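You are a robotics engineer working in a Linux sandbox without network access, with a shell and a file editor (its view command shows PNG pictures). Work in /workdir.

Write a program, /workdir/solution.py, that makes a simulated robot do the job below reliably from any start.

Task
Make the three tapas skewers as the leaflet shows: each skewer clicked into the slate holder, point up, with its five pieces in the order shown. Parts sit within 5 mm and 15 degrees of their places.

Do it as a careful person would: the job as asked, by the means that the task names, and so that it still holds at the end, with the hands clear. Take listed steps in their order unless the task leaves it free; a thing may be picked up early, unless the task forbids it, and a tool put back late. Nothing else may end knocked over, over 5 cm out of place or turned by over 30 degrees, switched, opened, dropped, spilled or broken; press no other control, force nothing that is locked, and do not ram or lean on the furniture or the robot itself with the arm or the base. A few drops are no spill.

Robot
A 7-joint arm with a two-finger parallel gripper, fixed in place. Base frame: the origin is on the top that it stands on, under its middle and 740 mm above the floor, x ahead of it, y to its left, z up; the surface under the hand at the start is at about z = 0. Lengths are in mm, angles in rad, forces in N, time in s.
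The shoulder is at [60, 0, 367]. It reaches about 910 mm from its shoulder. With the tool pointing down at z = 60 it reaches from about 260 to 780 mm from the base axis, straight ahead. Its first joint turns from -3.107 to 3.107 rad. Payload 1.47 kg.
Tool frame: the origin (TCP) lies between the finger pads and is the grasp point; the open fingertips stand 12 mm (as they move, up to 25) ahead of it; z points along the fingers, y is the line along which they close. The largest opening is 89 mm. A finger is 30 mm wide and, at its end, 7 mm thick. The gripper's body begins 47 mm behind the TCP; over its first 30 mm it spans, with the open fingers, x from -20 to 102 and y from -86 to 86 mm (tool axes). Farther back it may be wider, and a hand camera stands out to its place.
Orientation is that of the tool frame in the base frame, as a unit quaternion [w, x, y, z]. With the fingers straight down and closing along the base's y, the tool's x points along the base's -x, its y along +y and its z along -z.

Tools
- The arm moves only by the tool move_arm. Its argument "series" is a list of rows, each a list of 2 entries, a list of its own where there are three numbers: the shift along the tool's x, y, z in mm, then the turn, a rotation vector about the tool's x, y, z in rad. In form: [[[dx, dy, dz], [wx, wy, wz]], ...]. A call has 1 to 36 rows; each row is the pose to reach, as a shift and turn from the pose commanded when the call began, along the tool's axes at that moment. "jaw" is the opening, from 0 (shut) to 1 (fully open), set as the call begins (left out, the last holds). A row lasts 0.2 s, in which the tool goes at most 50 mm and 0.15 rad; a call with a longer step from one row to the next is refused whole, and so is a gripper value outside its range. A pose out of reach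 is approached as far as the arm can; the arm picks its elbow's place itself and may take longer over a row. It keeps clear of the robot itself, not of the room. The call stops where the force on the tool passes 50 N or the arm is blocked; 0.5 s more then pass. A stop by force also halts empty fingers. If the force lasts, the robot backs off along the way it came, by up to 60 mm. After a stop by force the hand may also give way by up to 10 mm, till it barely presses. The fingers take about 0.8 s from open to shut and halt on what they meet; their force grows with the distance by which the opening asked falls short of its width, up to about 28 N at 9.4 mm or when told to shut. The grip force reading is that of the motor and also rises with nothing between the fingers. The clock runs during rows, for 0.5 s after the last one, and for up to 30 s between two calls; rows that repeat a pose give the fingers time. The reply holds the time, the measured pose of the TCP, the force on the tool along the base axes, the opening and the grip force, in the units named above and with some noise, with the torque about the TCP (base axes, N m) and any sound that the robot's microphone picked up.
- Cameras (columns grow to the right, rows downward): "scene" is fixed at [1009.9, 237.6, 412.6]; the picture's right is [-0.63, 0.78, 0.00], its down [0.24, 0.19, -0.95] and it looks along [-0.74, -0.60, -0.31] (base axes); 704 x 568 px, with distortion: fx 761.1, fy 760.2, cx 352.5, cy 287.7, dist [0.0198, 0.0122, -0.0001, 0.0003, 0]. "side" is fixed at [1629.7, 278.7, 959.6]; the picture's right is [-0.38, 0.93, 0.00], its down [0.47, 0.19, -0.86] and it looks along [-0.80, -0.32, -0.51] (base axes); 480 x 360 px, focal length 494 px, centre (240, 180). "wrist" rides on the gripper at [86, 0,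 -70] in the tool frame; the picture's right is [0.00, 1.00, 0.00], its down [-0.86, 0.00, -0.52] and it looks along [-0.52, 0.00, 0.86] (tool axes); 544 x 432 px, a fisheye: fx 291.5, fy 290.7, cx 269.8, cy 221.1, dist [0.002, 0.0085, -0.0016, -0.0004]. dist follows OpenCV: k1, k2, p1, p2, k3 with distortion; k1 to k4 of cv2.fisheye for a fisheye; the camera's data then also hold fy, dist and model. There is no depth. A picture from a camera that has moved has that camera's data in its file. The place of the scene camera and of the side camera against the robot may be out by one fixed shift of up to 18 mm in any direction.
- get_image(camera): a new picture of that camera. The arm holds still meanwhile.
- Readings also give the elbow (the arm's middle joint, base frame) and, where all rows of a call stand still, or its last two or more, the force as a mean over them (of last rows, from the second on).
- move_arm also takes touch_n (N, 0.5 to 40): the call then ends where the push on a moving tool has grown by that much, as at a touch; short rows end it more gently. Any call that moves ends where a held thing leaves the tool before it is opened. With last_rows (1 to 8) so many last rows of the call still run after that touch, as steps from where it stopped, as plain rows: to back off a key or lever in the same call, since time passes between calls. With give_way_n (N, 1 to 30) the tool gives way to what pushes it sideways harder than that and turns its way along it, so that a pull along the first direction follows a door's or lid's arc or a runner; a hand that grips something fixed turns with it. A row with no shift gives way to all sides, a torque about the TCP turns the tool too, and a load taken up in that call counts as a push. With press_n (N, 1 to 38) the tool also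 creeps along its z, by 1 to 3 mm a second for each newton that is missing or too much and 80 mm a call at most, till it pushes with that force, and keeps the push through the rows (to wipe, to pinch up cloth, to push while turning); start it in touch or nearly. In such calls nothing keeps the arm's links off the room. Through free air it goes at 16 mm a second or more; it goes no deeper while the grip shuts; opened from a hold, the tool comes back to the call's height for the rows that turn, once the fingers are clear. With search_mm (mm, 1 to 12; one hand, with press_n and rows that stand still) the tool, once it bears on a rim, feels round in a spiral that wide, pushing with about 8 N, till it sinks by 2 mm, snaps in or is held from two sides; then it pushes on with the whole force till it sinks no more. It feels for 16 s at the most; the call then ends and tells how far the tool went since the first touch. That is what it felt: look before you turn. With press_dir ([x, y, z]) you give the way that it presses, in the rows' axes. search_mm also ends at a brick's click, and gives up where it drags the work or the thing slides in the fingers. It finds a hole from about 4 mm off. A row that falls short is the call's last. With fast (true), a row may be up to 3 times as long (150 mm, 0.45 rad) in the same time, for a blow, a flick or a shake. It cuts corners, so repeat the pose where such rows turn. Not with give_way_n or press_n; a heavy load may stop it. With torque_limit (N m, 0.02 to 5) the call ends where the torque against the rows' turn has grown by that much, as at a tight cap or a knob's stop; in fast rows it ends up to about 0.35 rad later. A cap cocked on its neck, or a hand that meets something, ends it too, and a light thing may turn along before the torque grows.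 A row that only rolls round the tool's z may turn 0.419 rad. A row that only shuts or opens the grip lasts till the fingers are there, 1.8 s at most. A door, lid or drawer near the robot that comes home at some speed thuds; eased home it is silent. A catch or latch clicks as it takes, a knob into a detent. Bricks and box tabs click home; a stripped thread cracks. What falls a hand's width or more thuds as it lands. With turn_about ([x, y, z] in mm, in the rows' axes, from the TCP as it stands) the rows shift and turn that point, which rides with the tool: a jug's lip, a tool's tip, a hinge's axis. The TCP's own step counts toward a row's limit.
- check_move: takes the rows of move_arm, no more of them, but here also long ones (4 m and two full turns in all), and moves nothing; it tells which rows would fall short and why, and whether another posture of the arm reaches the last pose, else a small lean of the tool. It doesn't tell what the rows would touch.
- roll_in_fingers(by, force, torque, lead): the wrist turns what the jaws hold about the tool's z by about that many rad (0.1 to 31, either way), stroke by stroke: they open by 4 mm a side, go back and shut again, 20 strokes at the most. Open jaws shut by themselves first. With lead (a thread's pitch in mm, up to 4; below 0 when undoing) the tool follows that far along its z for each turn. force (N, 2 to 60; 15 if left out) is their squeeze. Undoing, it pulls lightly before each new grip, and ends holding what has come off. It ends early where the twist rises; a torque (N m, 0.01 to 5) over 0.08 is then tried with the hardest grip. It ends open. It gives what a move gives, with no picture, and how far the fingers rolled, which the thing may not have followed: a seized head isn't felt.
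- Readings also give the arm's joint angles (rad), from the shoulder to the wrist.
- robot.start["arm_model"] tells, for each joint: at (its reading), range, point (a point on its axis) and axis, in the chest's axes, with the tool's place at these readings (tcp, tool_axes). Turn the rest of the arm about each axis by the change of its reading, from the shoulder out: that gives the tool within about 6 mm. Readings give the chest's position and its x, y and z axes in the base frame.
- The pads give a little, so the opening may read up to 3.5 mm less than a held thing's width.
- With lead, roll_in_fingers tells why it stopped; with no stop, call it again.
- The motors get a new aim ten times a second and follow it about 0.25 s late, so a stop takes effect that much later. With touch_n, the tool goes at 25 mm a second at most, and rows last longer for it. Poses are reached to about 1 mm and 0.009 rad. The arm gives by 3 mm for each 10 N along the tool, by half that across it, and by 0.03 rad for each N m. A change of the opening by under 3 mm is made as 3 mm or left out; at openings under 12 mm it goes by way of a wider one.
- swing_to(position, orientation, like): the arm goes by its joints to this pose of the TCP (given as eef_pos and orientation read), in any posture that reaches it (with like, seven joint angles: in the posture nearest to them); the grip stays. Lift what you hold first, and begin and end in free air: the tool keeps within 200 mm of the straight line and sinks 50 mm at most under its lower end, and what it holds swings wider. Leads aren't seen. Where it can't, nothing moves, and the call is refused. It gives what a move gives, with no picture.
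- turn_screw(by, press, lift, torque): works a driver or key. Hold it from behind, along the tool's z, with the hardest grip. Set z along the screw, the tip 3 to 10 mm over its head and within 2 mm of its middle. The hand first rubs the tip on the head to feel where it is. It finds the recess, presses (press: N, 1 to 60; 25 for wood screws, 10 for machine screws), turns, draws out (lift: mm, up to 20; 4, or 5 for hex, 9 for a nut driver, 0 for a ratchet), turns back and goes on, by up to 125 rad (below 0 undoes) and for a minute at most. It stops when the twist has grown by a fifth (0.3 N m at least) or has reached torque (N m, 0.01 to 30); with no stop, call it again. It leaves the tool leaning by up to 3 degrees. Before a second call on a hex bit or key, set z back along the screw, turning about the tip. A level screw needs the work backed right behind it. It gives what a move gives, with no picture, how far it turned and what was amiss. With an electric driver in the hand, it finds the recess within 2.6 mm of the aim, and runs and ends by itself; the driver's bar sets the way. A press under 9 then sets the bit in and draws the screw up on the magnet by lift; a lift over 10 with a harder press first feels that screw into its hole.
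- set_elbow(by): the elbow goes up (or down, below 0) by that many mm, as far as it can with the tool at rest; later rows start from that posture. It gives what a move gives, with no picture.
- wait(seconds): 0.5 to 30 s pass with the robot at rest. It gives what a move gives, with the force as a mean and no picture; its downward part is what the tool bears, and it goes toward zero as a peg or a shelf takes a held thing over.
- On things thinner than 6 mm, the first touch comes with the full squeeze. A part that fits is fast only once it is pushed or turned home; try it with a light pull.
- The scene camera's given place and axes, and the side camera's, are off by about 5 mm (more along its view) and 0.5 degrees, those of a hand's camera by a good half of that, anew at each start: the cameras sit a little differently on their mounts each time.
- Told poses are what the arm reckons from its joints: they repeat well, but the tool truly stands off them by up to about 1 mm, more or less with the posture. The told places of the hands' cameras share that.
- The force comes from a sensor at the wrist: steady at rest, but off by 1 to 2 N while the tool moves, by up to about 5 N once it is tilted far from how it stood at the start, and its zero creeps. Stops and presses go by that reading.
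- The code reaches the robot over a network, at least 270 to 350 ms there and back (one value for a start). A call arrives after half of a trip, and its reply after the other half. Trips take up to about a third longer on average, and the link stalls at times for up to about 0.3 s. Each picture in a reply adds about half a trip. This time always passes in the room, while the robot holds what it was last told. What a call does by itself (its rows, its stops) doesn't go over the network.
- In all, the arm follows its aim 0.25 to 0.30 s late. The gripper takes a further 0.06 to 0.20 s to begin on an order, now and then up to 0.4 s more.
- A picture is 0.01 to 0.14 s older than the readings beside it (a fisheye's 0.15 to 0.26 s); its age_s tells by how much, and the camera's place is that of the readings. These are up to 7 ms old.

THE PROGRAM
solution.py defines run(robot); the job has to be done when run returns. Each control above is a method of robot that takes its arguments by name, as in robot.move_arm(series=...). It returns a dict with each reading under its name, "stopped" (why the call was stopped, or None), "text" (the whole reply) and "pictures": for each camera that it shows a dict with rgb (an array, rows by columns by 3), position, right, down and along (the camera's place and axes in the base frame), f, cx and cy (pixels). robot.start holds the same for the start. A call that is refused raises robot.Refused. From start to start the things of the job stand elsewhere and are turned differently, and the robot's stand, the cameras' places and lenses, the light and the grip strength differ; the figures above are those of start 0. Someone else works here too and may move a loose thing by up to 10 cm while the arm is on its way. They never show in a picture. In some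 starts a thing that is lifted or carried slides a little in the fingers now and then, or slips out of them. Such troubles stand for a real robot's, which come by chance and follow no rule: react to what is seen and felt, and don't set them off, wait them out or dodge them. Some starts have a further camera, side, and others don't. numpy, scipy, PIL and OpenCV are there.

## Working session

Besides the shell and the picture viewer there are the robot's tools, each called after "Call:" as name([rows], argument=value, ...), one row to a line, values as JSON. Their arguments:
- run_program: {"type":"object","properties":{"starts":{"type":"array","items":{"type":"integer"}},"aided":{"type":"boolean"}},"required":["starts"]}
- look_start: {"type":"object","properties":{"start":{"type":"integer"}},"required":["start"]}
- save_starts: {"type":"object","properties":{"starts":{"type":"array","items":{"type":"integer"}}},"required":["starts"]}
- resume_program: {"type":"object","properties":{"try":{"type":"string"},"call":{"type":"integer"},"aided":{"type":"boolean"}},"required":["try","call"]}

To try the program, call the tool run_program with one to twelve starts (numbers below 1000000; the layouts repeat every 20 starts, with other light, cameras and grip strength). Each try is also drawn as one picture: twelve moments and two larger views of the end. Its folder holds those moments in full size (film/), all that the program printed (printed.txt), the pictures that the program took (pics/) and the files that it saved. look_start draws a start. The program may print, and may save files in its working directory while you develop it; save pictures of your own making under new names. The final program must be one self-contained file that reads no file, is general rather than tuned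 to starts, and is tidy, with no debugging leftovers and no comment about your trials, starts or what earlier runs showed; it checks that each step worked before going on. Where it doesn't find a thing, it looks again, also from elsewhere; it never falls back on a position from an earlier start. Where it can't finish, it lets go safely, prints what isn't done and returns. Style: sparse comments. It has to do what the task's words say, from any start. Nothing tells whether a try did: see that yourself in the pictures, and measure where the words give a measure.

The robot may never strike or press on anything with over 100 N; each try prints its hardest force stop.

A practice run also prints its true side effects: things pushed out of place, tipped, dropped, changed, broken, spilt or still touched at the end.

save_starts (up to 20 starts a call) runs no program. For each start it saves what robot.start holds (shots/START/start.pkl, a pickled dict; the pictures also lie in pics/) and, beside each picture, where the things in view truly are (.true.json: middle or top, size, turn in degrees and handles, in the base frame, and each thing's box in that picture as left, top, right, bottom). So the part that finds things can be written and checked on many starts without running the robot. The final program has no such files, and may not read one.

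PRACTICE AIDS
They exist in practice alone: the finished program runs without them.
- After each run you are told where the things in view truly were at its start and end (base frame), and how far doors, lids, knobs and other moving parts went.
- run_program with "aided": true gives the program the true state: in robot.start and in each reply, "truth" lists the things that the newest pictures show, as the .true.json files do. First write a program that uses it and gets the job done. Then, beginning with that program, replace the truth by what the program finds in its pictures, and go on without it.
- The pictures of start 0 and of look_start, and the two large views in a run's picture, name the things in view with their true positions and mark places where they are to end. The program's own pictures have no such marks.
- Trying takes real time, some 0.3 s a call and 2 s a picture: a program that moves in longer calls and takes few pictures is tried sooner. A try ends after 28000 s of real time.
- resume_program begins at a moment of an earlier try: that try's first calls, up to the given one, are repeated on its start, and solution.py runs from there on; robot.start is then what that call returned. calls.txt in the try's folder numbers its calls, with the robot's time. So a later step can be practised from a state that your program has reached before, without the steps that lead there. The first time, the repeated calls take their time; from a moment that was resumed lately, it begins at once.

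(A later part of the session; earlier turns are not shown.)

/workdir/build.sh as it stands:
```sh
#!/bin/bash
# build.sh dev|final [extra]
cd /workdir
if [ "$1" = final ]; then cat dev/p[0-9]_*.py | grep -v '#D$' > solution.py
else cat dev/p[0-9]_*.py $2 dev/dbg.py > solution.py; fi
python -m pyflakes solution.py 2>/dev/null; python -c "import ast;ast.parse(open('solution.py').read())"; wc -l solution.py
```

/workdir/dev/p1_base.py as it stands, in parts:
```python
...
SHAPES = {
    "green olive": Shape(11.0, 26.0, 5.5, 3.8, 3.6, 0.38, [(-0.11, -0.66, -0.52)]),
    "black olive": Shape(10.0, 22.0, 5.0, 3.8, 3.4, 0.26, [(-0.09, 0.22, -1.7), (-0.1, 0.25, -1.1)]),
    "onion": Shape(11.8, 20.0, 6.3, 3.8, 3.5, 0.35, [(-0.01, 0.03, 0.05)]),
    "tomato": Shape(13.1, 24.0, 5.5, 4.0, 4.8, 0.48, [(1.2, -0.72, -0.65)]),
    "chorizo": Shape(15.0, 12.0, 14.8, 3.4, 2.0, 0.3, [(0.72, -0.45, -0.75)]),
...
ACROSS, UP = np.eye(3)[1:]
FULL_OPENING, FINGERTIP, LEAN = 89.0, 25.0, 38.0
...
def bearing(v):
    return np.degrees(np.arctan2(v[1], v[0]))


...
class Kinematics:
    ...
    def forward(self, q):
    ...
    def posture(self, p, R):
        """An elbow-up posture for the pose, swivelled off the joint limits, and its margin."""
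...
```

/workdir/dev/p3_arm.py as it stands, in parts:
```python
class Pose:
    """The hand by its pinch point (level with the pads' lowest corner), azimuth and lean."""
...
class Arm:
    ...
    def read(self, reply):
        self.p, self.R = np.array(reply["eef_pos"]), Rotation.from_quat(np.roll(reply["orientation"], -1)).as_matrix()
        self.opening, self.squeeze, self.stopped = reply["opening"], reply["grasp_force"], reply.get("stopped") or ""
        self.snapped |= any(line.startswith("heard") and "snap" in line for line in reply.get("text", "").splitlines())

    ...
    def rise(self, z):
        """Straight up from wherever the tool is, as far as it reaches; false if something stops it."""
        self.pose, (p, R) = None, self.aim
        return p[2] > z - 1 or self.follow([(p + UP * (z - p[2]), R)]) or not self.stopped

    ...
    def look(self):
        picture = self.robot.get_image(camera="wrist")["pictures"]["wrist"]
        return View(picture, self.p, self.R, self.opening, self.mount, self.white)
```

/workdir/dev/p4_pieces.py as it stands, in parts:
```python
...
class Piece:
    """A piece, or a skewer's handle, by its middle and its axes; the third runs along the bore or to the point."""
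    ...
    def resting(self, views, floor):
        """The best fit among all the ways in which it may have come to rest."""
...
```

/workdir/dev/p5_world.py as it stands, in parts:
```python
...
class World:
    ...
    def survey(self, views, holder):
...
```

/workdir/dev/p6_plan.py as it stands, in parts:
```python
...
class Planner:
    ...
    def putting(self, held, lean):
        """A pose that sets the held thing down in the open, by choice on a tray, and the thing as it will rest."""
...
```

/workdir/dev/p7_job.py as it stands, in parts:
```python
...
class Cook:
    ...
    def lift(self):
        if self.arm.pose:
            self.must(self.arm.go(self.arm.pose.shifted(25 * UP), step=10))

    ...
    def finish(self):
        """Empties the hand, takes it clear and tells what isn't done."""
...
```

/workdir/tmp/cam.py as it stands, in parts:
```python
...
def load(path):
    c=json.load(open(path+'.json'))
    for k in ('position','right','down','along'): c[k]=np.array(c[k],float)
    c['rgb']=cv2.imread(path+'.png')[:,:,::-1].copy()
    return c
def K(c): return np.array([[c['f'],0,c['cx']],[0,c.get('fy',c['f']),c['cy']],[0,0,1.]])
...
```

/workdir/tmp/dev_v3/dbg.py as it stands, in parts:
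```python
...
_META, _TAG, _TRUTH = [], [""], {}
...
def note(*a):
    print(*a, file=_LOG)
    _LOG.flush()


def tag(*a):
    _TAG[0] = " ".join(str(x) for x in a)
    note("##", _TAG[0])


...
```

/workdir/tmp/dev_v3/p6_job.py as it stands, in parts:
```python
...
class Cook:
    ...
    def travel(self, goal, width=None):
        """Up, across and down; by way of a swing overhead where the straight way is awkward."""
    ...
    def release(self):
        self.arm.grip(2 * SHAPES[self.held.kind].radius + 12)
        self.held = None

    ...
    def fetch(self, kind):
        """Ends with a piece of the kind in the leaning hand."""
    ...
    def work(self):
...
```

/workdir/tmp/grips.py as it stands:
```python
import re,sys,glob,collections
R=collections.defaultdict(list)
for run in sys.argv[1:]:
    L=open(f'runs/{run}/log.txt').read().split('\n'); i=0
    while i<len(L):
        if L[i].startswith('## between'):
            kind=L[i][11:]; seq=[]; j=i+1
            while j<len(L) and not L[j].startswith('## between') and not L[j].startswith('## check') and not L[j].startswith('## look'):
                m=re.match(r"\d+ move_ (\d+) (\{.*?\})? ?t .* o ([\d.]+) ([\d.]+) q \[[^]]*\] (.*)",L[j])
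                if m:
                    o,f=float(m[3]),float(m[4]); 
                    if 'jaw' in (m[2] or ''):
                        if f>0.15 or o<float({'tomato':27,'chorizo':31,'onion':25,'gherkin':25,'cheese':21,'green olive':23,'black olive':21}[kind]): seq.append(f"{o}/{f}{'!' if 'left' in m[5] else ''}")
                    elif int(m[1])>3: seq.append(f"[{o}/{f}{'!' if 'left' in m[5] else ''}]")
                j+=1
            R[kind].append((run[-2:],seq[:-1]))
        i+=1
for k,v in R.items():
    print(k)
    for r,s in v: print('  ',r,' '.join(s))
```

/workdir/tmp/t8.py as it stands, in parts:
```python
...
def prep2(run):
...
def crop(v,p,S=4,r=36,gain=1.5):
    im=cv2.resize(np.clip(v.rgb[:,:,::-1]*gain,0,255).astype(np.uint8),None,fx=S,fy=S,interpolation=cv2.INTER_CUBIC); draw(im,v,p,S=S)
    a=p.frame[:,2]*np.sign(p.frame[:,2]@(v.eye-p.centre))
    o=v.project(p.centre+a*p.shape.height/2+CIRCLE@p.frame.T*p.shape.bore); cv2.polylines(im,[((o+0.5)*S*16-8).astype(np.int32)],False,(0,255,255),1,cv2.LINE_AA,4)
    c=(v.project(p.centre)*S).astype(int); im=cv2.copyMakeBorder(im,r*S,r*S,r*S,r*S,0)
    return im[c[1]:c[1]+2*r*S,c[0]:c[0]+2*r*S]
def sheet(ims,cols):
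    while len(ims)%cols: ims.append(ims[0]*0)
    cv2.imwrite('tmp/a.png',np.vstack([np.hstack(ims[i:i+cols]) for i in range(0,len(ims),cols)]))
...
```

View /workdir/runs/024_start6/film.png

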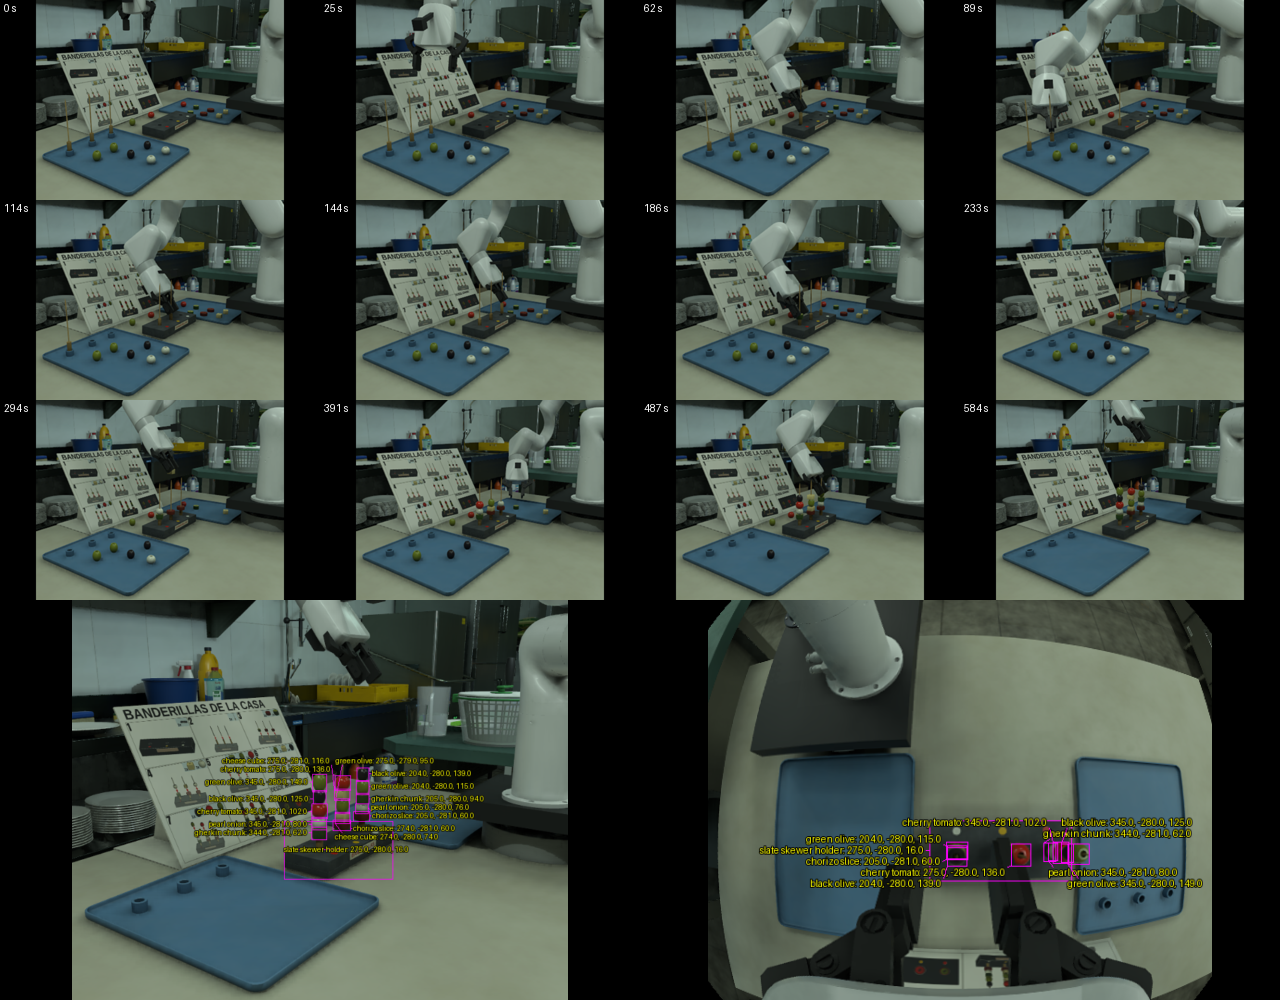

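```bash
cd /workdir && python tmp/grips.py 024_start6 024_start5 | cut -c1-120; cat > dev/e12.py <<'EOF'


KN = {'gherkin chunk': 'gherkin', 'pearl onion': 'onion', 'cherry tomato': 'tomato', 'black olive': 'black olive', 'green olive': 'green olive', 'chorizo slice': 'chorizo', 'cheese cube': 'cheese'}
_job = run


def run(robot):
    cook = Cook(robot)
    arm, world = cook.arm, cook.world
    cook.survey()
    rng = np.random.default_rng(int(arm.white[0] * 10))
    kinds = ["skewer"] + list(rng.permutation(["green olive", "black olive", "onion", "tomato", "gherkin", "cheese"])[:4])
    for kind in kinds:
        try:
            cook.fetch(str(kind), np.zeros(3))
            cook.lift()
            pose, thing = cook.planner.putting(cook.held, LEAN)
            side = rng.choice([-1, 1])
            point = pose.point + [*rng.uniform(-15, 15, 2), 0]
            cook.travel(Pose(point + UP * (8 if kind == "skewer" else 22), pose.azimuth, 20 if kind == "skewer" else -25))
            cook.release()
            world.pieces.append(thing)
        except Trouble as t:
            print(kind, t)
            cook.held = None
    arm.rise(330)
    robot.wait(seconds=2)
    arm.look()
    for t in _TRUTH["now"]:
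        if t["name"] in KN and t["tilt"] > 5:
            note("FALLEN", t["name"], t["centre"], t["tilt"], t["yaw"])
    tag("JOB")
    cook.survey()
    try:
        cook.work()
    except Trouble as trouble:
        print("Given up:", trouble)
    cook.finish()
EOF
./build.sh dev dev/e12.py
```

```text
gherkin
   t6 23.6/10.4 23.6/10.2 [23.6/10.1] [23.6/10.0]
   t6 22.4/6.5 22.4/6.4 [22.4/5.9] [22.4/6.3]
   t5 23.2/10.0 23.2/10.1 [23.2/9.9] [23.2/10.2]
   t5 22.0/5.4 22.0/5.6 [22.0/5.5] [22.0/5.1] [22.0/5.1]
chorizo
   t6 28.3/0.8 28.3/0.4 26.4/1.7 26.4/1.4 [26.4/1.0] [26.4/1.7]
   t6 27.6/2.3 27.6/2.5 [27.6/2.1] [27.6/1.9] 42.4/0.2
   t5 28.3/1.1 28.3/0.9 [28.3/1.5] [28.3/1.2]
   t5 27.9/1.5 27.9/1.6 [27.9/1.6] [27.9/1.3]
onion
   t6 23.6/10.7 23.6/10.1 [23.6/10.5] [23.6/11.0]
   t6 22.0/5.5 22.0/5.8 [22.0/5.8] [22.0/5.6]
   t5 23.6/13.3 23.6/13.4 [23.6/13.5] [23.6/13.3]
   t5 23.6/13.5 23.6/13.8 [23.6/13.4] [23.6/13.9]
cheese
   t6 19.9/5.1 19.9/4.5 [19.9/5.3] [19.9/5.3]
   t6 19.9/4.6 19.9/4.7 [19.9/4.7]
   t5 19.9/8.3 19.9/8.1 [19.9/7.9] [19.9/8.0]
   t5 19.9/8.1 19.9/7.9 [19.9/8.0]
tomato
   t6 23.2/8.2 23.2/8.2 [23.2/7.9] [23.2/8.0]
   t6 24.9/12.3 24.9/11.8 [24.9/11.6] [24.9/12.3]
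   t5 23.2/7.4 23.2/7.2 [23.2/7.6] [23.2/7.6]
   t5 23.2/7.5 23.2/7.4 [23.2/7.5]
green olive
   t6 19.9/4.9 19.9/4.8 [19.9/5.3] [19.9/5.0]
   t6 21.3/9.2 21.3/8.8 [21.3/9.0] [21.3/8.9]
   t6 21.3/10.4 21.3/9.2 [21.3/9.6] [21.3/9.7]
   t5 19.9/5.8 19.9/5.1 [19.9/5.6] [19.9/5.5]
   t5 21.3/11.3 21.3/11.4 [21.3/11.1] [21.3/11.3]
   t5 19.9/6.0 19.9/6.3 [19.9/6.5] [19.9/6.8]
black olive
   t6 19.6/9.1 19.6/9.1 [19.6/9.2]
   t6 18.4/6.6 18.4/6.6 [18.4/6.7]
   t5 19.6/11.0 19.6/11.2 [19.6/10.8]
   t5 18.4/7.7 18.4/7.8 [18.4/7.9]
1486 solution.py
```

Call:
run_program(starts=[3,9], aided=true)

```text
start 3: the program ran to its end; ended at 1364 s after 618 calls; force stops 0; side effects: none; picture: runs/025_start3/film.png
truly, at the start (base frame, mm): slate skewer holder middle [325.0, -330.0, 16.0], turned 180.0 degrees; gherkin chunk middle [147.0, -370.0, 12.0], turned 112.0 degrees; pearl onion middle [521.0, -222.0, 14.0], turned 180.0 degrees; cherry tomato middle [112.0, -441.0, 16.0], turned -43.0 degrees; black olive middle [523.0, -285.0, 15.0], turned 180.0 degrees; green olive middle [429.0, -458.0, 13.0], turned -2.0 degrees; chorizo slice middle [127.0, -295.0, 10.0], turned 180.0 degrees; cheese cube middle [121.0, -230.0, 12.0], turned 180.0 degrees; green olive middle [595.0, -350.0, 17.0], turned -163.0 degrees; cheese cube middle [53.0, -230.0, 12.0], turned -163.0 degrees; cherry tomato middle [60.0, -430.0, 16.0], turned -163.0 degrees; chorizo slice middle [59.0, -295.0, 10.0], turned -163.0 degrees; pearl onion middle [589.0, -222.0, 14.0], turned -163.0 degrees; gherkin chunk middle [61.0, -365.0, 12.0], turned -163.0 degrees; green olive middle [659.0, -350.0, 17.0], turned -146.0 degrees; black olive middle [597.0, -285.0, 15.0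], turned -163.0 degrees
truly, at the end (base frame, mm): slate skewer holder middle [325.0, -330.0, 16.0], turned 180.0 degrees; gherkin chunk middle [255.0, -331.0, 94.0], turned 112.0 degrees; pearl onion middle [256.0, -331.0, 76.0], turned -105.0 degrees; cherry tomato middle [324.0, -331.0, 136.0], turned 36.0 degrees; black olive middle [255.0, -330.0, 139.0], turned 157.0 degrees; green olive middle [395.0, -329.0, 149.0], turned -158.0 degrees; chorizo slice middle [325.0, -331.0, 60.0], turned 168.0 degrees; cheese cube middle [325.0, -330.0, 116.0], turned -180.0 degrees; green olive middle [256.0, -330.0, 115.0], turned -23.0 degrees; cheese cube middle [325.0, -330.0, 74.0], turned -90.0 degrees; cherry tomato middle [395.0, -330.0, 102.0], turned -133.0 degrees; chorizo slice middle [254.0, -330.0, 60.0], turned -111.0 degrees; pearl onion middle [396.0, -331.0, 80.0], turned -172.0 degrees; gherkin chunk middle [395.0, -331.0, 62.0], turned -158.0 degrees; green olive middle [324.0, -329.0, 95.0], turned -112.0 degrees; black olive middle [395.0, -329.0, 125.0], turned -158.0 degrees
Mishap: it found no way there; nothing moved

start 9: the program crashed; ended at 159 s after 69 calls; force stops 0; side effects: bd tomato1 is still touched; picture: runs/025_start9/film.png
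truly, at the start (base frame, mm): slate skewer holder middle [175.0, -330.0, 16.0], turned 180.0 degrees; gherkin chunk middle [19.0, -467.0, 12.0], turned 19.0 degrees; pearl onion middle [371.0, -222.0, 14.0], turned 180.0 degrees; cherry tomato middle [198.0, -453.0, 12.0], turned 5.0 degrees; black olive middle [373.0, -285.0, 15.0], turned 180.0 degrees; green olive middle [375.0, -350.0, 17.0], turned 180.0 degrees; chorizo slice middle [-23.0, -295.0, 10.0], turned 180.0 degrees; cheese cube middle [-29.0, -230.0, 12.0], turned 180.0 degrees; green olive middle [445.0, -350.0, 17.0], turned -163.0 degrees; cheese cube middle [-97.0, -230.0, 12.0], turned -163.0 degrees; cherry tomato middle [-90.0, -430.0, 16.0], turned -163.0 degrees; chorizo slice middle [-91.0, -295.0, 10.0], turned -163.0 degrees; pearl onion middle [439.0, -222.0, 14.0], turned -163.0 degrees; gherkin chunk middle [-89.0, -365.0, 12.0], turned -163.0 degrees; green olive middle [509.0, -350.0, 17.0], turned -146.0 degrees; black olive middle [447.0, -285.0, 15.0], turned -163.0 degrees
truly, at the end (base frame, mm): slate skewer holder middle [175.0, -330.0, 16.0], turned 180.0 degrees; gherkin chunk middle [19.0, -467.0, 12.0], turned 19.0 degrees; pearl onion middle [371.0, -222.0, 14.0], turned 180.0 degrees; cherry tomato middle [198.0, -453.0, 12.0], turned 5.0 degrees; black olive middle [373.0, -285.0, 15.0], turned 180.0 degrees; green olive middle [371.0, -358.0, 15.0], turned 176.0 degrees; chorizo slice middle [-23.0, -295.0, 10.0], turned 180.0 degrees; cheese cube middle [-196.0, -321.0, 14.0], turned -12.0 degrees; green olive middle [445.0, -350.0, 17.0], turned -163.0 degrees; cheese cube middle [-97.0, -230.0, 12.0], turned -163.0 degrees; cherry tomato middle [-97.0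, -442.0, 370.0], turned -174.0 degrees; chorizo slice middle [-91.0, -295.0, 10.0], turned -163.0 degrees; pearl onion middle [439.0, -222.0, 14.0], turned -163.0 degrees; gherkin chunk middle [-36.0, -370.0, 12.0], turned -163.0 degrees; green olive middle [509.0, -350.0, 17.0], turned -146.0 degrees; black olive middle [447.0, -285.0, 15.0], turned -163.0 degrees
gherkin the gherkin is not between the fingers
Traceback (most recent call last):
  File "solution.py", line 493, in swing
    self.read(self.robot.swing_to(like=q.tolist(), **goal))
              ~~~~~~~~~~~~~~~~~~~^^^^^^^^^^^^^^^^^^^^^^^^^
  File "solution.py", line 1458, in call
    r = getattr(self._r, name)(**kw)
Refused: it found no way there; nothing moved

During handling of the above exception, another exception occurred:

Traceback (most recent call last):
  File "solution.py", line 1486, in run
    _run(_Spy(robot))
    ~~~~^^^^^^^^^^^^^
  File "solution.py", line 1412, in run
    cook.travel(Pose(point + UP * (8 if kind == "skewer" else 22), pose.azimuth, 20 if kind == "skewer" else -25))
    ~~~~~~~~~~~^^^^^^^^^^^^^^^^^^^^^^^^^^^^^^^^^^^^^^^^^^^^^^^^^^^^^^^^^^^^^^^^^^^^^^^^^^^^^^^^^^^^^^^^^^^^^^^^^^^
  File "solution.py", line 1066, in travel
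    self.must(arm.swing(goal.at(OVERHEAD)))
              ~~~~~~~~~^^^^^^^^^^^^^^^^^^^
  File "solution.py", line 496, in swing
    self.read(self.robot.swing_to(**goal))
              ~~~~~~~~~~~~~~~~~~~^^^^^^^^
  File "solution.py", line 1458, in call
    r = getattr(self._r, name)(**kw)
Refused: it found no way there; nothing moved
```

```bash
cd /workdir && for r in 025_start3 025_start9; do echo "== $r"; grep -n "MISHAP\|## examine\|rearrange\|aside\|swinging\|REFUSED\|   fit\|^rim\|FALLEN\|JOB\|suspect\|left the" runs/$r/log.txt | cut -c1-150 | uniq -f1 | head -70; done
```

```text
== 025_start3
126:FALLEN pearl onion [-41.0, -371.0, 15.0] 48 87.0
127:FALLEN black olive [538.0, -241.0, 14.0] 90 -179.0
128:FALLEN green olive [37.0, -473.0, 15.0] 97 157.0
129:FALLEN cheese cube [524.0, -318.0, 14.0] 90 -140.0
130:## JOB
173:   suspect skewer [ -27.  -437.5    9.1] [0.2 1.  0. ] [0.85, 0.49, 1.5, 1.37]
191:rim [0.6 0.1 0. ]
223:rim [-0.5 -0.8 -0.4]
237:## examine skewer -27.0 -437.5 9.1
249:   fit green olive [ -31.3 -444.    13.8] [  7.6  96.  -27. ] [-0.33, 0.22, 0.11, 4.96]
250:   fit tomato [ -33.7 -445.6   16.5] [ 36.1 -64.8  67. ] [-0.35, 0.15, 0.22, 4.85]
251:   fit chorizo [ -27.3 -442.8   18.4] [ 98.4 -18.    0. ] [-0.04, 0.37, 0.06, 3.57]
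252:   fit cheese [ -22.7 -428.9   17.1] [ 98.5 -17.5   0. ] [-0.12, 0.26, 0.05, 3.37]
253:   fit skewer [ -26.4 -438.    10.7] [18.4 98.3 -0. ] [0.98, 0.58, 1.5, 1.04]
254:## rearrange skewer 79 38 38 13.8
261:## aside skewer [ 250.5 -434.6    6.9] 0 38
266:## examine skewer 250.5 -434.6 6.9
278:   fit green olive [ 242.  -437.6    6.3] [-70.4  25.4  66.3] [-0.25, 0.18, 0.17, 4.07]
279:   fit tomato [ 257.6 -426.1   13.1] [  2.9 -79.7  60.3] [-0.39, 0.12, 0.24, 4.93]
280:   fit chorizo [ 245.4 -433.5    8.7] [-3.4 99.9  0. ] [-0.11, 0.31, 0.0, 3.56]
281:   fit cheese [ 256.6 -435.6   10. ] [ -2.7 100.    0. ] [-0.08, 0.27, 0.0, 2.95]
282:   fit skewer [ 249.8 -433.4    7.3] [100.    1.3  -0. ] [0.78, 0.41, 1.39, 0.95]
283:## rearrange skewer 1 -25 65 12.2
290:## aside skewer [ -24.5 -434.6   24.9] 40 65
311:rim [-0.1 -0.1  0.3]
385:224 move_ 2 {'jaw': 0.31} t 513.0 p [55.7, -297.5, 36.4] F [-0.4, -0.4, 0.0] o 28.3 0.0 q [-2.5  0.6  0.5  2.4  0.2  0.7 -2.6] stopped in row 2: t
433:## examine cheese 523.1 -316.5 12.9
445:   fit green olive [ 524.6 -316.8   15.5] [ 86.8 -11.8 -48.2] [0.01, 0.4, 0.28, 4.1]
446:   fit onion [ 523.9 -316.8   16.9] [ 15.9  90.3 -39.8] [-0.06, 0.41, 0.32, 4.9]
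447:   fit gherkin [ 524.  -316.9   16.1] [16.9 98.6  0. ] [0.21, 0.52, 0.06, 2.78]
448:   fit cheese [ 523.8 -316.9   15.3] [18.4 98.3  0. ] [0.49, 0.57, 0.05, 0.81]
449:   fit skewer [ 522.8 -305.6   20.9] [22.6 97.2 -6.5] [-0.05, 0.3, 0.1, 3.23]
450:## rearrange cheese 79 -12 65 9.0
457:## aside cheese [ -24.5 -434.6   12.9] 40 65
493:## examine onion -41.3 -370.0 14.9
505:   fit green olive [ -41.1 -369.4   15.7] [ 30.3 -55.3  77.6] [0.13, 0.49, 0.38, 4.04]
506:   fit black olive [ -39.7 -368.7   16.5] [ 21.6 -69.9  68.2] [0.07, 0.38, 0.41, 3.79]
507:   fit onion [ -41.1 -369.9   16.8] [ 37.4 -63.9  67.2] [0.62, 0.56, 0.43, 0.76]
508:   fit gherkin [ -41.  -369.8   12.9] [  0.   0. 100.] [0.13, 0.49, 0.1, 3.31]
509:   fit cheese [ -41.6 -369.    12.9] [  0.   0. 100.] [-0.05, 0.31, 0.08, 3.24]
510:## rearrange onion -60 -12 36 11.0
517:## aside onion [ -24.5 -434.6   14.9] 80 36
678:## examine green olive 37.7 -470.2 17.9
690:   fit green olive [  37.  -472.7   16. ] [ 12.2  92.7 -35.4] [0.62, 0.65, 0.28, 1.08]
691:   fit gherkin [  36.6 -472.2   12.9] [  0.   0. 100.] [0.23, 0.51, 0.2, 2.94]
692:## rearrange green olive 83 52 -12 2.6
699:## aside green olive [ -24.5 -434.6   17.9] -40 -12
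787:## examine black olive 538.9 -239.4 15.9
798:swinging
800:REFUSED swing_to it found no way there; nothing moved
803:MISHAP it found no way there; nothing moved
841:## examine black olive 538.3 -242.1 15.4
852:swinging
857:   fit black olive [ 537.8 -240.7   14.9] [ 7.7 74.8 66. ] [0.41, 0.48, 0.26, 1.32]
858:   fit onion [ 537.4 -240.6   12.6] [-4.1 56.3 82.6] [-0.1, 0.37, 0.3, 4.84]
859:   fit gherkin [ 539.5 -240.1   12.4] [  0.   0. 100.] [-0.15, 0.29, 0.23, 4.36]
860:## rearrange black olive 84 0 49 13.9
867:## aside black olive [ -24.7 -434.5   15.4] 80 49
878:## examine black olive -24.7 -434.5 15.4
890:   fit black olive [ -23.1 -425.3   14.2] [ 7.6 67.3 73.6] [0.46, 0.5, 0.3, 1.17]
891:   fit gherkin [ -24.5 -425.3   12.4] [  0.   0. 100.] [-0.16, 0.31, 0.14, 4.35]
892:## rearrange black olive 84 25 65 11.6
899:## aside black olive [ -24.7 -434.5   15.4] 40 65
910:## examine black olive -24.7 -434.5 15.4
922:   fit black olive [ -20.  -430.3   14.5] [50.4 43.  74.9] [0.47, 0.49, 0.3, 0.98]
923:   fit gherkin [ -19.2 -431.3   12.4] [  0.   0. 100.] [-0.16, 0.3, 0.15, 4.31]
924:## rearrange black olive 40 12 54 13.0
931:## aside black olive [ -24.7 -434.5   15.4] 80 54
942:## examine black olive -24.7 -434.5 15.4
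954:   fit black olive [ -23.1 -427.2   14.6] [ 5.7 67.7 73.4] [0.47, 0.49, 0.3, 1.06]
== 025_start9
118:swinging
120:REFUSED swing_to it found no way there; nothing moved
```

View /workdir/runs/025_start3/film.png

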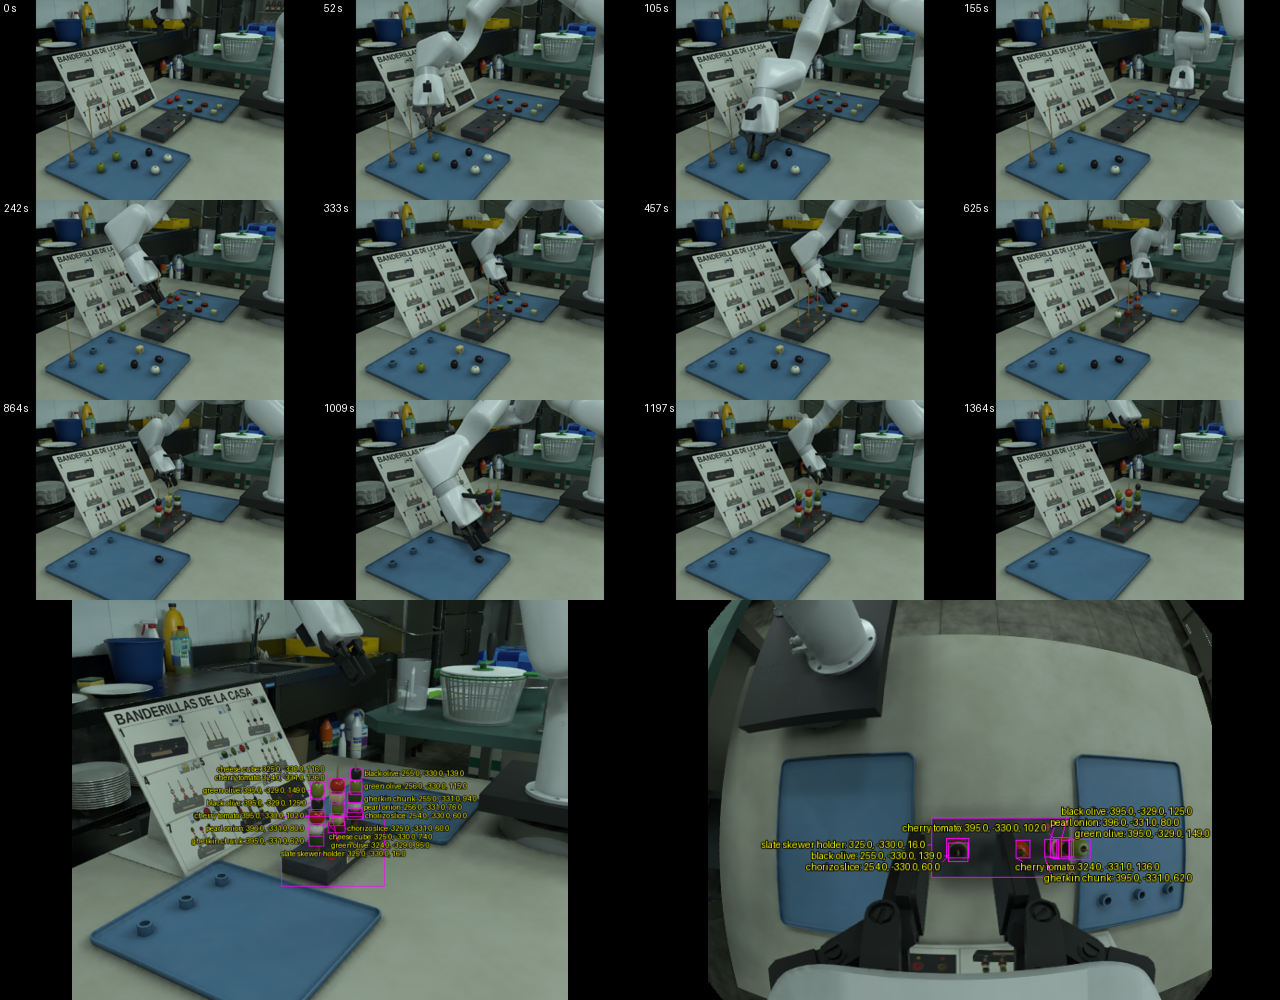

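```bash
cd /workdir && sed -n 378,392p runs/025_start3/log.txt | cut -c1-330; echo ...; sed -n 786,803p runs/025_start3/log.txt | cut -c1-260; echo ...; sed -n 954,1010p runs/025_start3/log.txt | grep "fit\|##" | cut -c1-150; echo; tail -12 runs/025_start9/log.txt | cut -c1-260
```

```text
220 pic 48 wrist
seen chorizo [  60.1 -294.1   10.9] [0.69, 0.72, 0.41, 1.47]
221 move_ 2  t 508.2 p [55.7, -297.0, 66.1] F [-0.4, -0.3, -0.1] o 46.3 0.1 q [-2.5  0.5  0.6  2.5  0.2  0.8 -2.6]  
222 move_ 7 {'touch_n': 3} t 510.5 p [55.8, -297.3, 36.1] F [-0.2, -0.4, 0.0] o 46.3 0.1 q [-2.5  0.6  0.5  2.4  0.2  0.7 -2.6]  
## between chorizo
223 pic 49 wrist
seen [  60.1 -295.    10.9] [0.67, 0.71, 0.42, 1.51]
224 move_ 2 {'jaw': 0.31} t 513.0 p [55.7, -297.5, 36.4] F [-0.4, -0.4, 0.0] o 28.3 0.0 q [-2.5  0.6  0.5  2.4  0.2  0.7 -2.6] stopped in row 2: the held thing left the tool; the commanded pose is now the measured one ['mean force: [-0.4, -0.4, 0.12]', 'stopped in row 2: the held thing left the tool; the commanded pose is now th
225 move_ 2 {'jaw': 0.31} t 514.3 p [55.7, -297.5, 36.4] F [-0.4, -0.6, -0.2] o 28.3 0.2 q [-2.5  0.6  0.5  2.4  0.2  0.7 -2.6]  ['mean force: [-0.4, -0.44, -0.11]']
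226 move_ 2 {'jaw': 0.43} t 516.0 p [55.7, -297.5, 36.4] F [-0.4, -0.4, -0.1] o 37.7 0.1 q [-2.5  0.6  0.5  2.4  0.2  0.7 -2.6]  ['mean force: [-0.39, -0.46, -0.07]']
227 move_ 2 {'jaw': 0.3} t 517.7 p [55.6, -297.5, 36.4] F [-0.4, -0.4, 0.1] o 27.1 0.8 q [-2.5  0.6  0.5  2.4  0.2  0.7 -2.6]  ['mean force: [-0.43, -0.4, 0.06]']
228 move_ 2 {'jaw': 0.3} t 518.9 p [55.6, -297.5, 36.4] F [-0.3, -0.4, 0.2] o 27.1 1.6 q [-2.5  0.6  0.5  2.4  0.2  0.7 -2.6]  ['mean force: [-0.42, -0.43, 0.15]']
## hover chorizo 2
229 move_ 16  t 523.0 p [255.5, -333.9, 231.1] F [-0.3, -0.2, -0.2] o 27.1 0.8 q [-2.   0.5  0.9  1.9 -0.1  1.5 -2.5]  
230 pic 50 wrist
...
seen black olive [ 538.  -241.    15.9] [0.34, 0.42, 0.12, 0.98]
## examine black olive 538.9 -239.4 15.9
460 move_ 5  t 1011.4 p [538.6, -244.5, 234.2] F [-0.3, 0.0, 0.0] o 35.3 0.0 q [-1.4  0.9  1.   1.5 -0.2  1.4 -2. ]  
461 move_ 7 {'jaw': 1.0} t 1014.3 p [538.3, -244.2, 83.1] F [0.0, -0.4, 0.1] o 88.3 0.0 q [-1.3  1.1  0.9  1.5 -0.3  1.2 -2.1]  
462 pic 109 wrist
## examine black olive 538.9 -239.4 15.9
463 move_ 8  t 1017.7 p [538.2, -243.9, 354.5] F [-0.2, -0.3, 0.2] o 88.3 0.1 q [-1.4  0.8  1.1  1.3 -0.1  1.7 -1.9]  
464 move_ 35 {'jaw': 1.0} t 1025.5 p [593.9, -179.4, 83.1] F [0.1, -0.2, 0.2] o 88.3 0.0 q [-2.2 -1.6  1.8  1.9  1.1  0.8  0.9]  
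465 pic 110 wrist
## examine black olive 538.9 -239.4 15.9
466 move_ 7  t 1028.6 p [593.8, -179.0, 294.5] F [0.2, -0.1, 0.2] o 88.3 0.1 q [-2.1 -1.4  1.5  1.9  0.9  1.1  0.8]  
467 move_ 34 {'jaw': 1.0} t 1034.1 p [591.7, -278.7, 293.7] F [-0.2, -1.0, 0.1] o 88.3 0.1 q [-3.1 -1.2  1.6  1.4  1.7  2.1 -2.2]  ['out of reach, approached as far as the arm can: row 23 (row 23: joint 1 at its end (1 is at the shoulder); short by 3.0 mm and 
swinging
468 move_ 2  t 1035.2 p [591.6, -276.6, 305.3] F [-0.2, -0.6, 0.0] o 88.3 0.0 q [-3.1 -1.2  1.6  1.4  1.7  2.1 -2.2]  ['out of reach, approached as far as the arm can: row 1 (row 1: joint 1 at its end (1 is at the shoulder); short by 20.0 mm and 0.0 rad)']
REFUSED swing_to it found no way there; nothing moved
469 move_ 4  t 1037.2 p [469.3, -212.5, 389.4] F [0.5, -0.3, 0.2] o 88.3 0.0 q [-2.7 -1.   1.2  1.8  1.4  2.2 -2.4]  
REFUSED swing_to it found no way there; nothing moved
MISHAP it found no way there; nothing moved
...
   fit black olive [ -23.1 -427.2   14.6] [ 5.7 67.7 73.4] [0.47, 0.49, 0.3, 1.06]
   fit gherkin [ -24.4 -427.1   12.4] [  0.   0. 100.] [-0.18, 0.3, 0.14, 4.38]
## rearrange black olive 85 25 65 11.5
## aside black olive [ -24.7 -434.5   15.4] 40 65
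## look black olive
## examine black olive -24.7 -434.5 15.4
## examine black olive -24.7 -434.5 15.4
## examine black olive -24.7 -434.5 15.4
   fit black olive [ -21.4 -431.8   15. ] [61.4 45.1 64.8] [0.45, 0.47, 0.26, 0.91]
   fit gherkin [ -21.  -431.7   10.6] [-65.8  75.3   0. ] [-0.18, 0.32, 0.07, 4.33]
## rearrange black olive 36 12 62 12.9
## aside black olive [ -24.7 -434.5   15.4] 40 62
## look black olive
## look black olive

## between tomato
61 pic 16 wrist
seen [ -89.6 -430.    16.6] [0.72, 0.7, 0.63, 1.68]
62 move_ 2 {'jaw': 0.24} t 147.7 p [-90.8, -435.5, 36.5] F [0.4, -2.1, 1.2] o 23.1 8.7 q [-2.2  1.   0.4  1.4 -0.4  1.4 -3. ]  ['mean force: [0.56, -1.93, 1.06]']
63 move_ 2 {'jaw': 0.24} t 149.1 p [-90.8, -435.5, 36.5] F [0.6, -1.9, 1.2] o 23.1 8.6 q [-2.2  1.   0.4  1.4 -0.4  1.4 -3. ]  ['mean force: [0.55, -1.98, 1.12]']
64 move_ 4  t 150.9 p [-90.7, -435.5, 61.0] F [0.7, -1.9, 1.2] o 23.1 8.3 q [-2.2  1.   0.4  1.5 -0.4  1.4 -3. ]  
65 move_ 20  t 155.5 p [-95.2, -426.4, 232.5] F [-0.6, 0.1, 0.2] o 23.1 8.2 q [-3.1  2.1  2.1  2.2 -1.8  2.2 -2.4]  ['out of reach, approached as far as the arm can: row 12 (row 12: joint 1, 2 at its end (1 is at the shoulder); short by 1.0 mm and 0.07 rad)']
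swinging
66 move_ 3  t 157.2 p [-93.8, -426.2, 354.9] F [-0.7, 0.0, 0.0] o 23.1 8.9 q [-2.9  1.8  2.3  2.  -1.5  2.3 -2.4]  
REFUSED swing_to it found no way there; nothing moved
67 move_ 1  t 158.7 p [-95.6, -432.9, 389.9] F [-0.6, -0.3, 0.0] o 23.1 7.7 q [-2.9  1.7  2.4  1.9 -1.5  2.3 -2.4]  
REFUSED swing_to it found no way there; nothing moved
```

```bash
cd /workdir && cat > tmp/t11.py <<'EOF'
exec(open('tmp/t8.py').read().rsplit("\nif __name__",1)[0])
def groups(run):
    V,h=prep2(run); G=[]
    for v in V:
        if v.tag.startswith('examine'):
            if G and G[-1][-1].i==v.i-1 and G[-1][-1].tag==v.tag: G[-1].append(v)
            else: G.append([v])
    return G,h
if __name__=='__main__':
  ims=[]
  for run in sys.argv[1:]:
    G,h=groups(run)
    for vs in G:
        w=vs[0].tag.split(); kind=' '.join(w[1:-3]); c=np.array(w[-3:],float)
        if kind=='skewer': continue
        t=min([t for v in vs for t in v.truth if KN.get(t['name'])==kind],key=lambda t:np.linalg.norm(t['centre']-c))
        p=Piece(kind,c).resting(vs, h.top[2]-32+4*(t['centre'][2]-SHAPES[kind].radius>1.5))
        a=p.frame[:,2]*np.sign(p.frame[2,2])
        print(kind,p.centre-t['centre'],'tilt',round(np.degrees(np.arccos(a[2]))),t['tilt'],'dir',round(bearing(a)),t['yaw'],np.round([p.merit,p.outline,p.mouth,p.off_colour],2))
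        ims+=[crop(v,p,3,r=30) for v in (vs*3)[:3]]
  sheet(ims,6)
EOF
python tmp/t11.py 025_start3
```

```text
cheese [-0.05  0.88  1.24] tilt 90 90 dir 79 154.0 [0.49 0.57 0.05 0.78]
onion [0.04 0.92 1.71] tilt 47 48 dir -60 87.0 [0.62 0.56 0.43 0.75]
green olive [-0.06  0.09  0.7 ] tilt 69 95 dir -98 163.0 [0.62 0.65 0.28 1.06]
black olive [-0.15  0.23  0.36] tilt 66 90 dir 101 -179.0 [0.42 0.44 0.3  1.08]
black olive [0.38 0.3  2.25] tilt 42 90 dir 98 -179.0 [0.42 0.46 0.3  1.26]
black olive [0.13 0.73 0.88] tilt 44 90 dir 84 171.0 [0.46 0.49 0.3  1.16]
black olive [0.22 0.89 0.82] tilt 42 90 dir 42 129.0 [0.47 0.48 0.3  1.  ]
black olive [ 0.06 -0.12  0.94] tilt 44 90 dir 84 169.0 [0.46 0.49 0.3  1.06]
black olive [-0.21  0.49  1.47] tilt 48 76 dir 36 134.0 [0.45 0.47 0.26 0.93]
```

View /workdir/tmp/a.png

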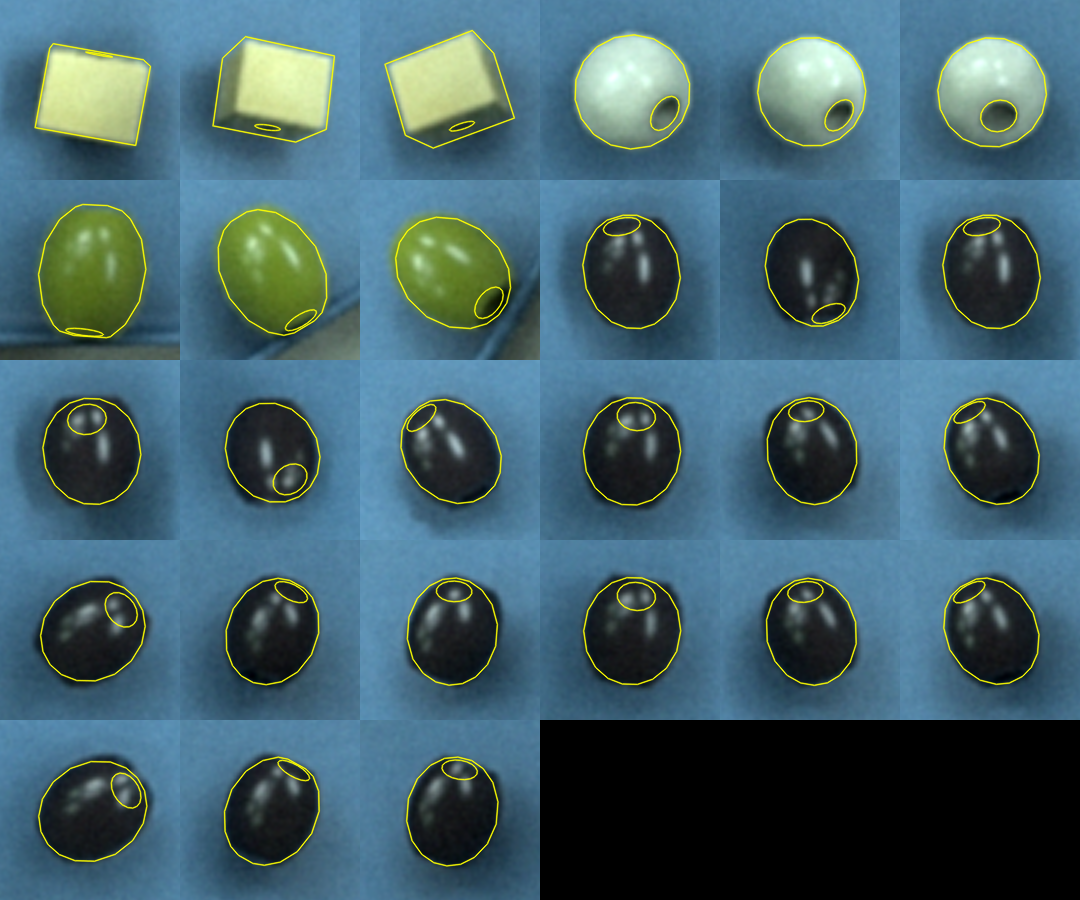

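```bash
cd /workdir && cat > tmp/t12.py <<'EOF'
exec(open('tmp/env.py').read())
import re
d=pickle.load(open('shots/3/start.pkl','rb')); K=Kinematics(d)
print(K.low,K.high); print(K.points, K.tcp)
for z in (205,235,265,295,330):
    p=Pose([594,-295,z],90); print(z,K.posture(p.p,p.R))
    p=Pose([-95,-426,z],100,-25); print('   ',K.posture(p.p,p.R))
for run in sorted(glob.glob('runs/02[145]_*')):
    Q=np.array([[float(x) for x in m.split()] for m in re.findall(r" q \[([^]]*)\]",open(run+'/log.txt').read())])[3:]
    E=np.array([K.forward(q)[2][3] for q in Q])
    print(run,len(Q),'qmin',Q.min(0),'qmax',Q.max(0),'elbow z',E[:,2].min().round(),'flipped',(Q[:,1]<0).sum())
EOF
python tmp/t12.py; grep -h "^grasp" runs/024_*/log.txt | awk '{print $(NF-3)}' | sort -n | uniq -c | tr '\n' ';'
```

```text
[-3.05 -2.02 -3.05 -0.05 -3.05 -1.66 -3.05] [3.05 2.06 3.05 3.16 3.05 3.11 3.05]
[[  60.2   -0.1  367.3]
 [  60.2   -0.1  367.3]
 [  31.5   53.2  654. ]
 [  60.4   10.7  664.8]
 [ 249.5 -272.7  579.8]
 [ 249.5 -272.7  579.8]
 [ 291.4 -336.1  482.8]] [ 291.3 -336.1  333. ]
205 (array([-0.77,  1.04,  0.13,  0.79,  0.39,  1.74, -2.26]), np.float64(0.33909987979666173))
    (array([-0.47, -1.38, -1.43,  2.46, -1.46,  1.09, -2.86]), np.float64(0.1945625444879724))
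235 (array([-0.77,  1.04,  0.13,  0.71,  0.4 ,  1.82, -2.23]), np.float64(0.2572064964682474))
    (array([-0.44, -1.52, -1.31,  2.44, -1.46,  1.27, -2.85]), np.float64(0.1997716207506799))
265 (array([-0.76,  1.08,  0.14,  0.55,  0.41,  1.92, -2.18]), np.float64(0.10105651913742592))
    (array([-0.38, -1.6 , -1.2 ,  2.4 , -1.44,  1.43, -2.84]), np.float64(0.2101671641783187))
295 (array([-0.83,  1.09,  0.4 ,  0.49,  0.21,  1.96, -2.09]), -1.0)
    (array([-0.31, -1.65, -1.1 ,  2.36, -1.42,  1.54, -2.83]), np.float64(0.22224554750130654))
330 (array([-0.92,  0.95,  0.53,  0.7 ,  0.14,  1.9 , -2.05]), -1.0)
    (array([-0.24, -1.65, -1.  ,  2.29, -1.38,  1.64, -2.82]), np.float64(0.23568520499115886))
runs/021_start1 252 qmin [-2.9 -1.6 -2.4  0.9 -1.   0.6 -3.1] qmax [2.1 1.2 2.2 2.6 1.2 1.7 1.9] elbow z 337.0 flipped 71
runs/021_start2 250 qmin [-2.2 -1.5 -2.4  0.9 -1.1  0.5 -3.1] qmax [ 2.1  1.2  0.6  2.6  2.   1.7 -1. ] elbow z 353.0 flipped 139
runs/021_start4 246 qmin [-3.  -1.5 -2.7  0.9 -1.1  0.2 -3.1] qmax [2.1 1.2 2.1 2.7 2.1 1.7 1.7] elbow z 353.0 flipped 139
runs/021_start5 273 qmin [-3.  -1.5 -2.4  0.9 -1.2  0.5 -3.1] qmax [2.1 1.2 2.2 2.6 1.5 1.8 1.7] elbow z 357.0 flipped 121
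runs/021_start6 279 qmin [-3.  -1.5 -2.4  0.9 -1.4  0.6 -3. ] qmax [2.1 1.7 2.5 3.  1.5 1.8 1.6] elbow z 306.0 flipped 136
runs/021_start8 247 qmin [-3.  -1.5 -2.4  0.9 -1.   0.6 -3.1] qmax [2.1 1.2 2.2 2.6 0.9 1.5 1.8] elbow z 353.0 flipped 105
runs/024_start5 227 qmin [-2.9 -1.7 -2.4  0.9 -1.   0.6 -3.1] qmax [2.1 1.3 2.2 2.6 1.4 1.7 1.6] elbow z 313.0 flipped 57
runs/024_start6 216 qmin [-2.9 -1.5 -2.4  0.9 -1.1  0.6 -3.1] qmax [2.1 1.2 2.2 2.6 2.  1.7 1.6] elbow z 353.0 flipped 89
runs/025_start3 470 qmin [-3.1 -1.6 -0.4  0.7 -2.1  0.2 -3.1] qmax [-0.5  1.5  2.3  2.7  1.7  2.2  1.6] elbow z 342.0 flipped 24
runs/025_start9 47 qmin [-3.1 -0.4 -0.9  1.4 -1.8  0.6 -3.1] qmax [-0.7  2.1  2.4  2.6  0.9  2.3 -0.6] elbow z 242.0 flipped 3
      1 -160;      2 -140;      1 -20;      2 10;      2 20;      3 30;      1 40;      6 50;      1 60;      3 80;     13 90;      2 107;
```

```bash
cd /workdir && for r in runs/02[145]_*; do echo $r $(grep -c "out of reach" $r/log.txt) $(grep -c "^swinging" $r/log.txt); done; grep -h -B1 "out of reach" runs/021_start[1248]/log.txt runs/021_start5/log.txt runs/024_*/log.txt | sed -E 's/ F \[[^]]*\]//' | cut -c1-230 | head -30; echo; grep -h "swing " runs/024_start6/log.txt | sed -E 's/ F \[[^]]*\]//' | cut -c1-150;  grep -A1 "^grasp\|## hover" runs/024_start6/log.txt | grep -v "^--" > /dev/null; awk '/^grasp/{g=$0} /## between/{b=1} /## hover/{h=1} / move_/{ if(b){match($0,/q \[[^]]*\]/); printf "%s  %s", g, substr($0,RSTART,RLENGTH); b=0} else if(h){match($0,/q \[[^]]*\]/); print "   ->", substr($0,RSTART,RLENGTH); h=0}}' runs/024_start6/log.txt
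```

```text
runs/021_start1 0 0
runs/021_start2 0 0
runs/021_start4 0 0
runs/021_start5 0 0
runs/021_start6 1 1
runs/021_start8 0 0
runs/024_start5 0 0
runs/024_start6 0 0
runs/025_start3 4 2
runs/025_start9 1 1

2 swing 0  t 6.9 p [229.8, -384.5, 357.0] o 88.7 0.2 q [-1.2 -0.1 -0.   2.1  0.1  1.3 -2.2]  
grasp [ 102.6 -292.8   12.6] 40 40 2.5 13.0  q [-1.9  0.5  0.2  2.4  0.5  0.8 -2.9]   -> q [-1.5  0.4  0.5  1.9  0.2  1.4 -2.6]
grasp [  76.6 -245.7   10.6] 30 46 2.5 12.8  q [-2.   0.5  0.1  2.6  0.6  0.7 -3. ]   -> q [-1.6  0.3  0.5  2.1  0.2  1.4 -2.7]
grasp [   8.6 -245.6   10.6] 20 46 2.5 12.6  q [-2.1  0.5  0.   2.5  0.6  0.8 -3. ]   -> q [-1.7  0.2  0.4  2.2  0.1  1.4 -2.9]
grasp [ 470.6 -171.9   14.6] 90 40 2.5 14.0  q [-1.1  0.9  0.5  1.9  0.2  0.9 -2.4]   -> q [-1.5  0.4  0.5  1.9  0.2  1.4 -2.6]
grasp [  71.3 -179.4   12.6] 90 36 2.5 14.0  q [ 0.7 -0.7 -2.4  2.6 -0.6  0.9 -2.6]   -> q [ 1.  -0.5 -2.   2.1 -0.1  1.4 -2.4]
grasp [ 539.  -172.3   14.6] 90 40 2.5 14.0  q [ 1.9 -1.2 -2.3  1.7 -0.3  1.  -2. ]   -> q [ 0.7 -0.4 -1.9  2.2 -0.1  1.4 -2.6]
grasp [  10.4 -380.4   16.6] 80 42 2.5 13.8  q [ 0.8 -1.  -2.4  1.8 -0.6  1.3 -2.7]   -> q [ 1.2 -0.7 -2.   1.9 -0.1  1.4 -2.3]
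grasp [ 544.5 -300.1   17.6] 90 38 2.5 14.0  q [ 1.9 -1.4 -2.3  1.1 -0.4  1.3 -2.1]   -> q [ 0.9 -0.5 -1.9  2.1 -0.1  1.4 -2.4]
grasp [  10.4 -314.7   12.6] 30 40 2.5 12.8  q [ 0.4 -0.8 -2.4  2.3 -0.2  0.8 -2.4]   -> q [ 0.7 -0.5 -1.9  2.2 -0.1  1.4 -2.6]
grasp [ 473.  -235.6   15.6] 90 36 2.5 14.0  q [ 1.7 -1.1 -2.3  1.7 -0.3  1.1 -2.1]   -> q [ 1.2 -0.7 -2.   1.9 -0.1  1.4 -2.3]
grasp [   2.9 -179.7   12.6] 107 36 2.5 13.1  q [ 0.3 -0.9 -2.2  2.6 -1.1  1.2 -2.7]   -> q [ 1.  -0.5 -2.   2.1 -0.1  1.4 -2.4]
grasp [ 608.9 -300.5   17.6] 80 38 2.5 13.8  q [ 2.1 -1.5 -2.3  0.9 -0.3  1.3 -2. ]   -> q [ 0.7 -0.4 -1.9  2.2 -0.1  1.4 -2.6]
grasp [ 332.8 -412.2   13.6] -140 38 2.5 6.4  q [-2.9 -1.2  2.2  2.   0.5  0.6  1.6]   -> q [-0.2  0.1 -0.9  2.   0.6  1.5 -2.3]
grasp [ 218.5 -411.5   12.6] -20 34 2.5 3.0  q [-0.6  0.8 -0.8  2.4  2.   1.  -2.6]   -> q [-0.3  0.4 -0.9  2.   0.5  1.6 -3. ]
grasp [ 546.7 -235.5   15.6] 90 36 2.5 14.0  q [-0.4  1.1 -0.4  1.4  0.9  1.4 -2.7]   -> q [-0.5  0.2 -0.8  2.2  0.3  1.5 -3. ]
```

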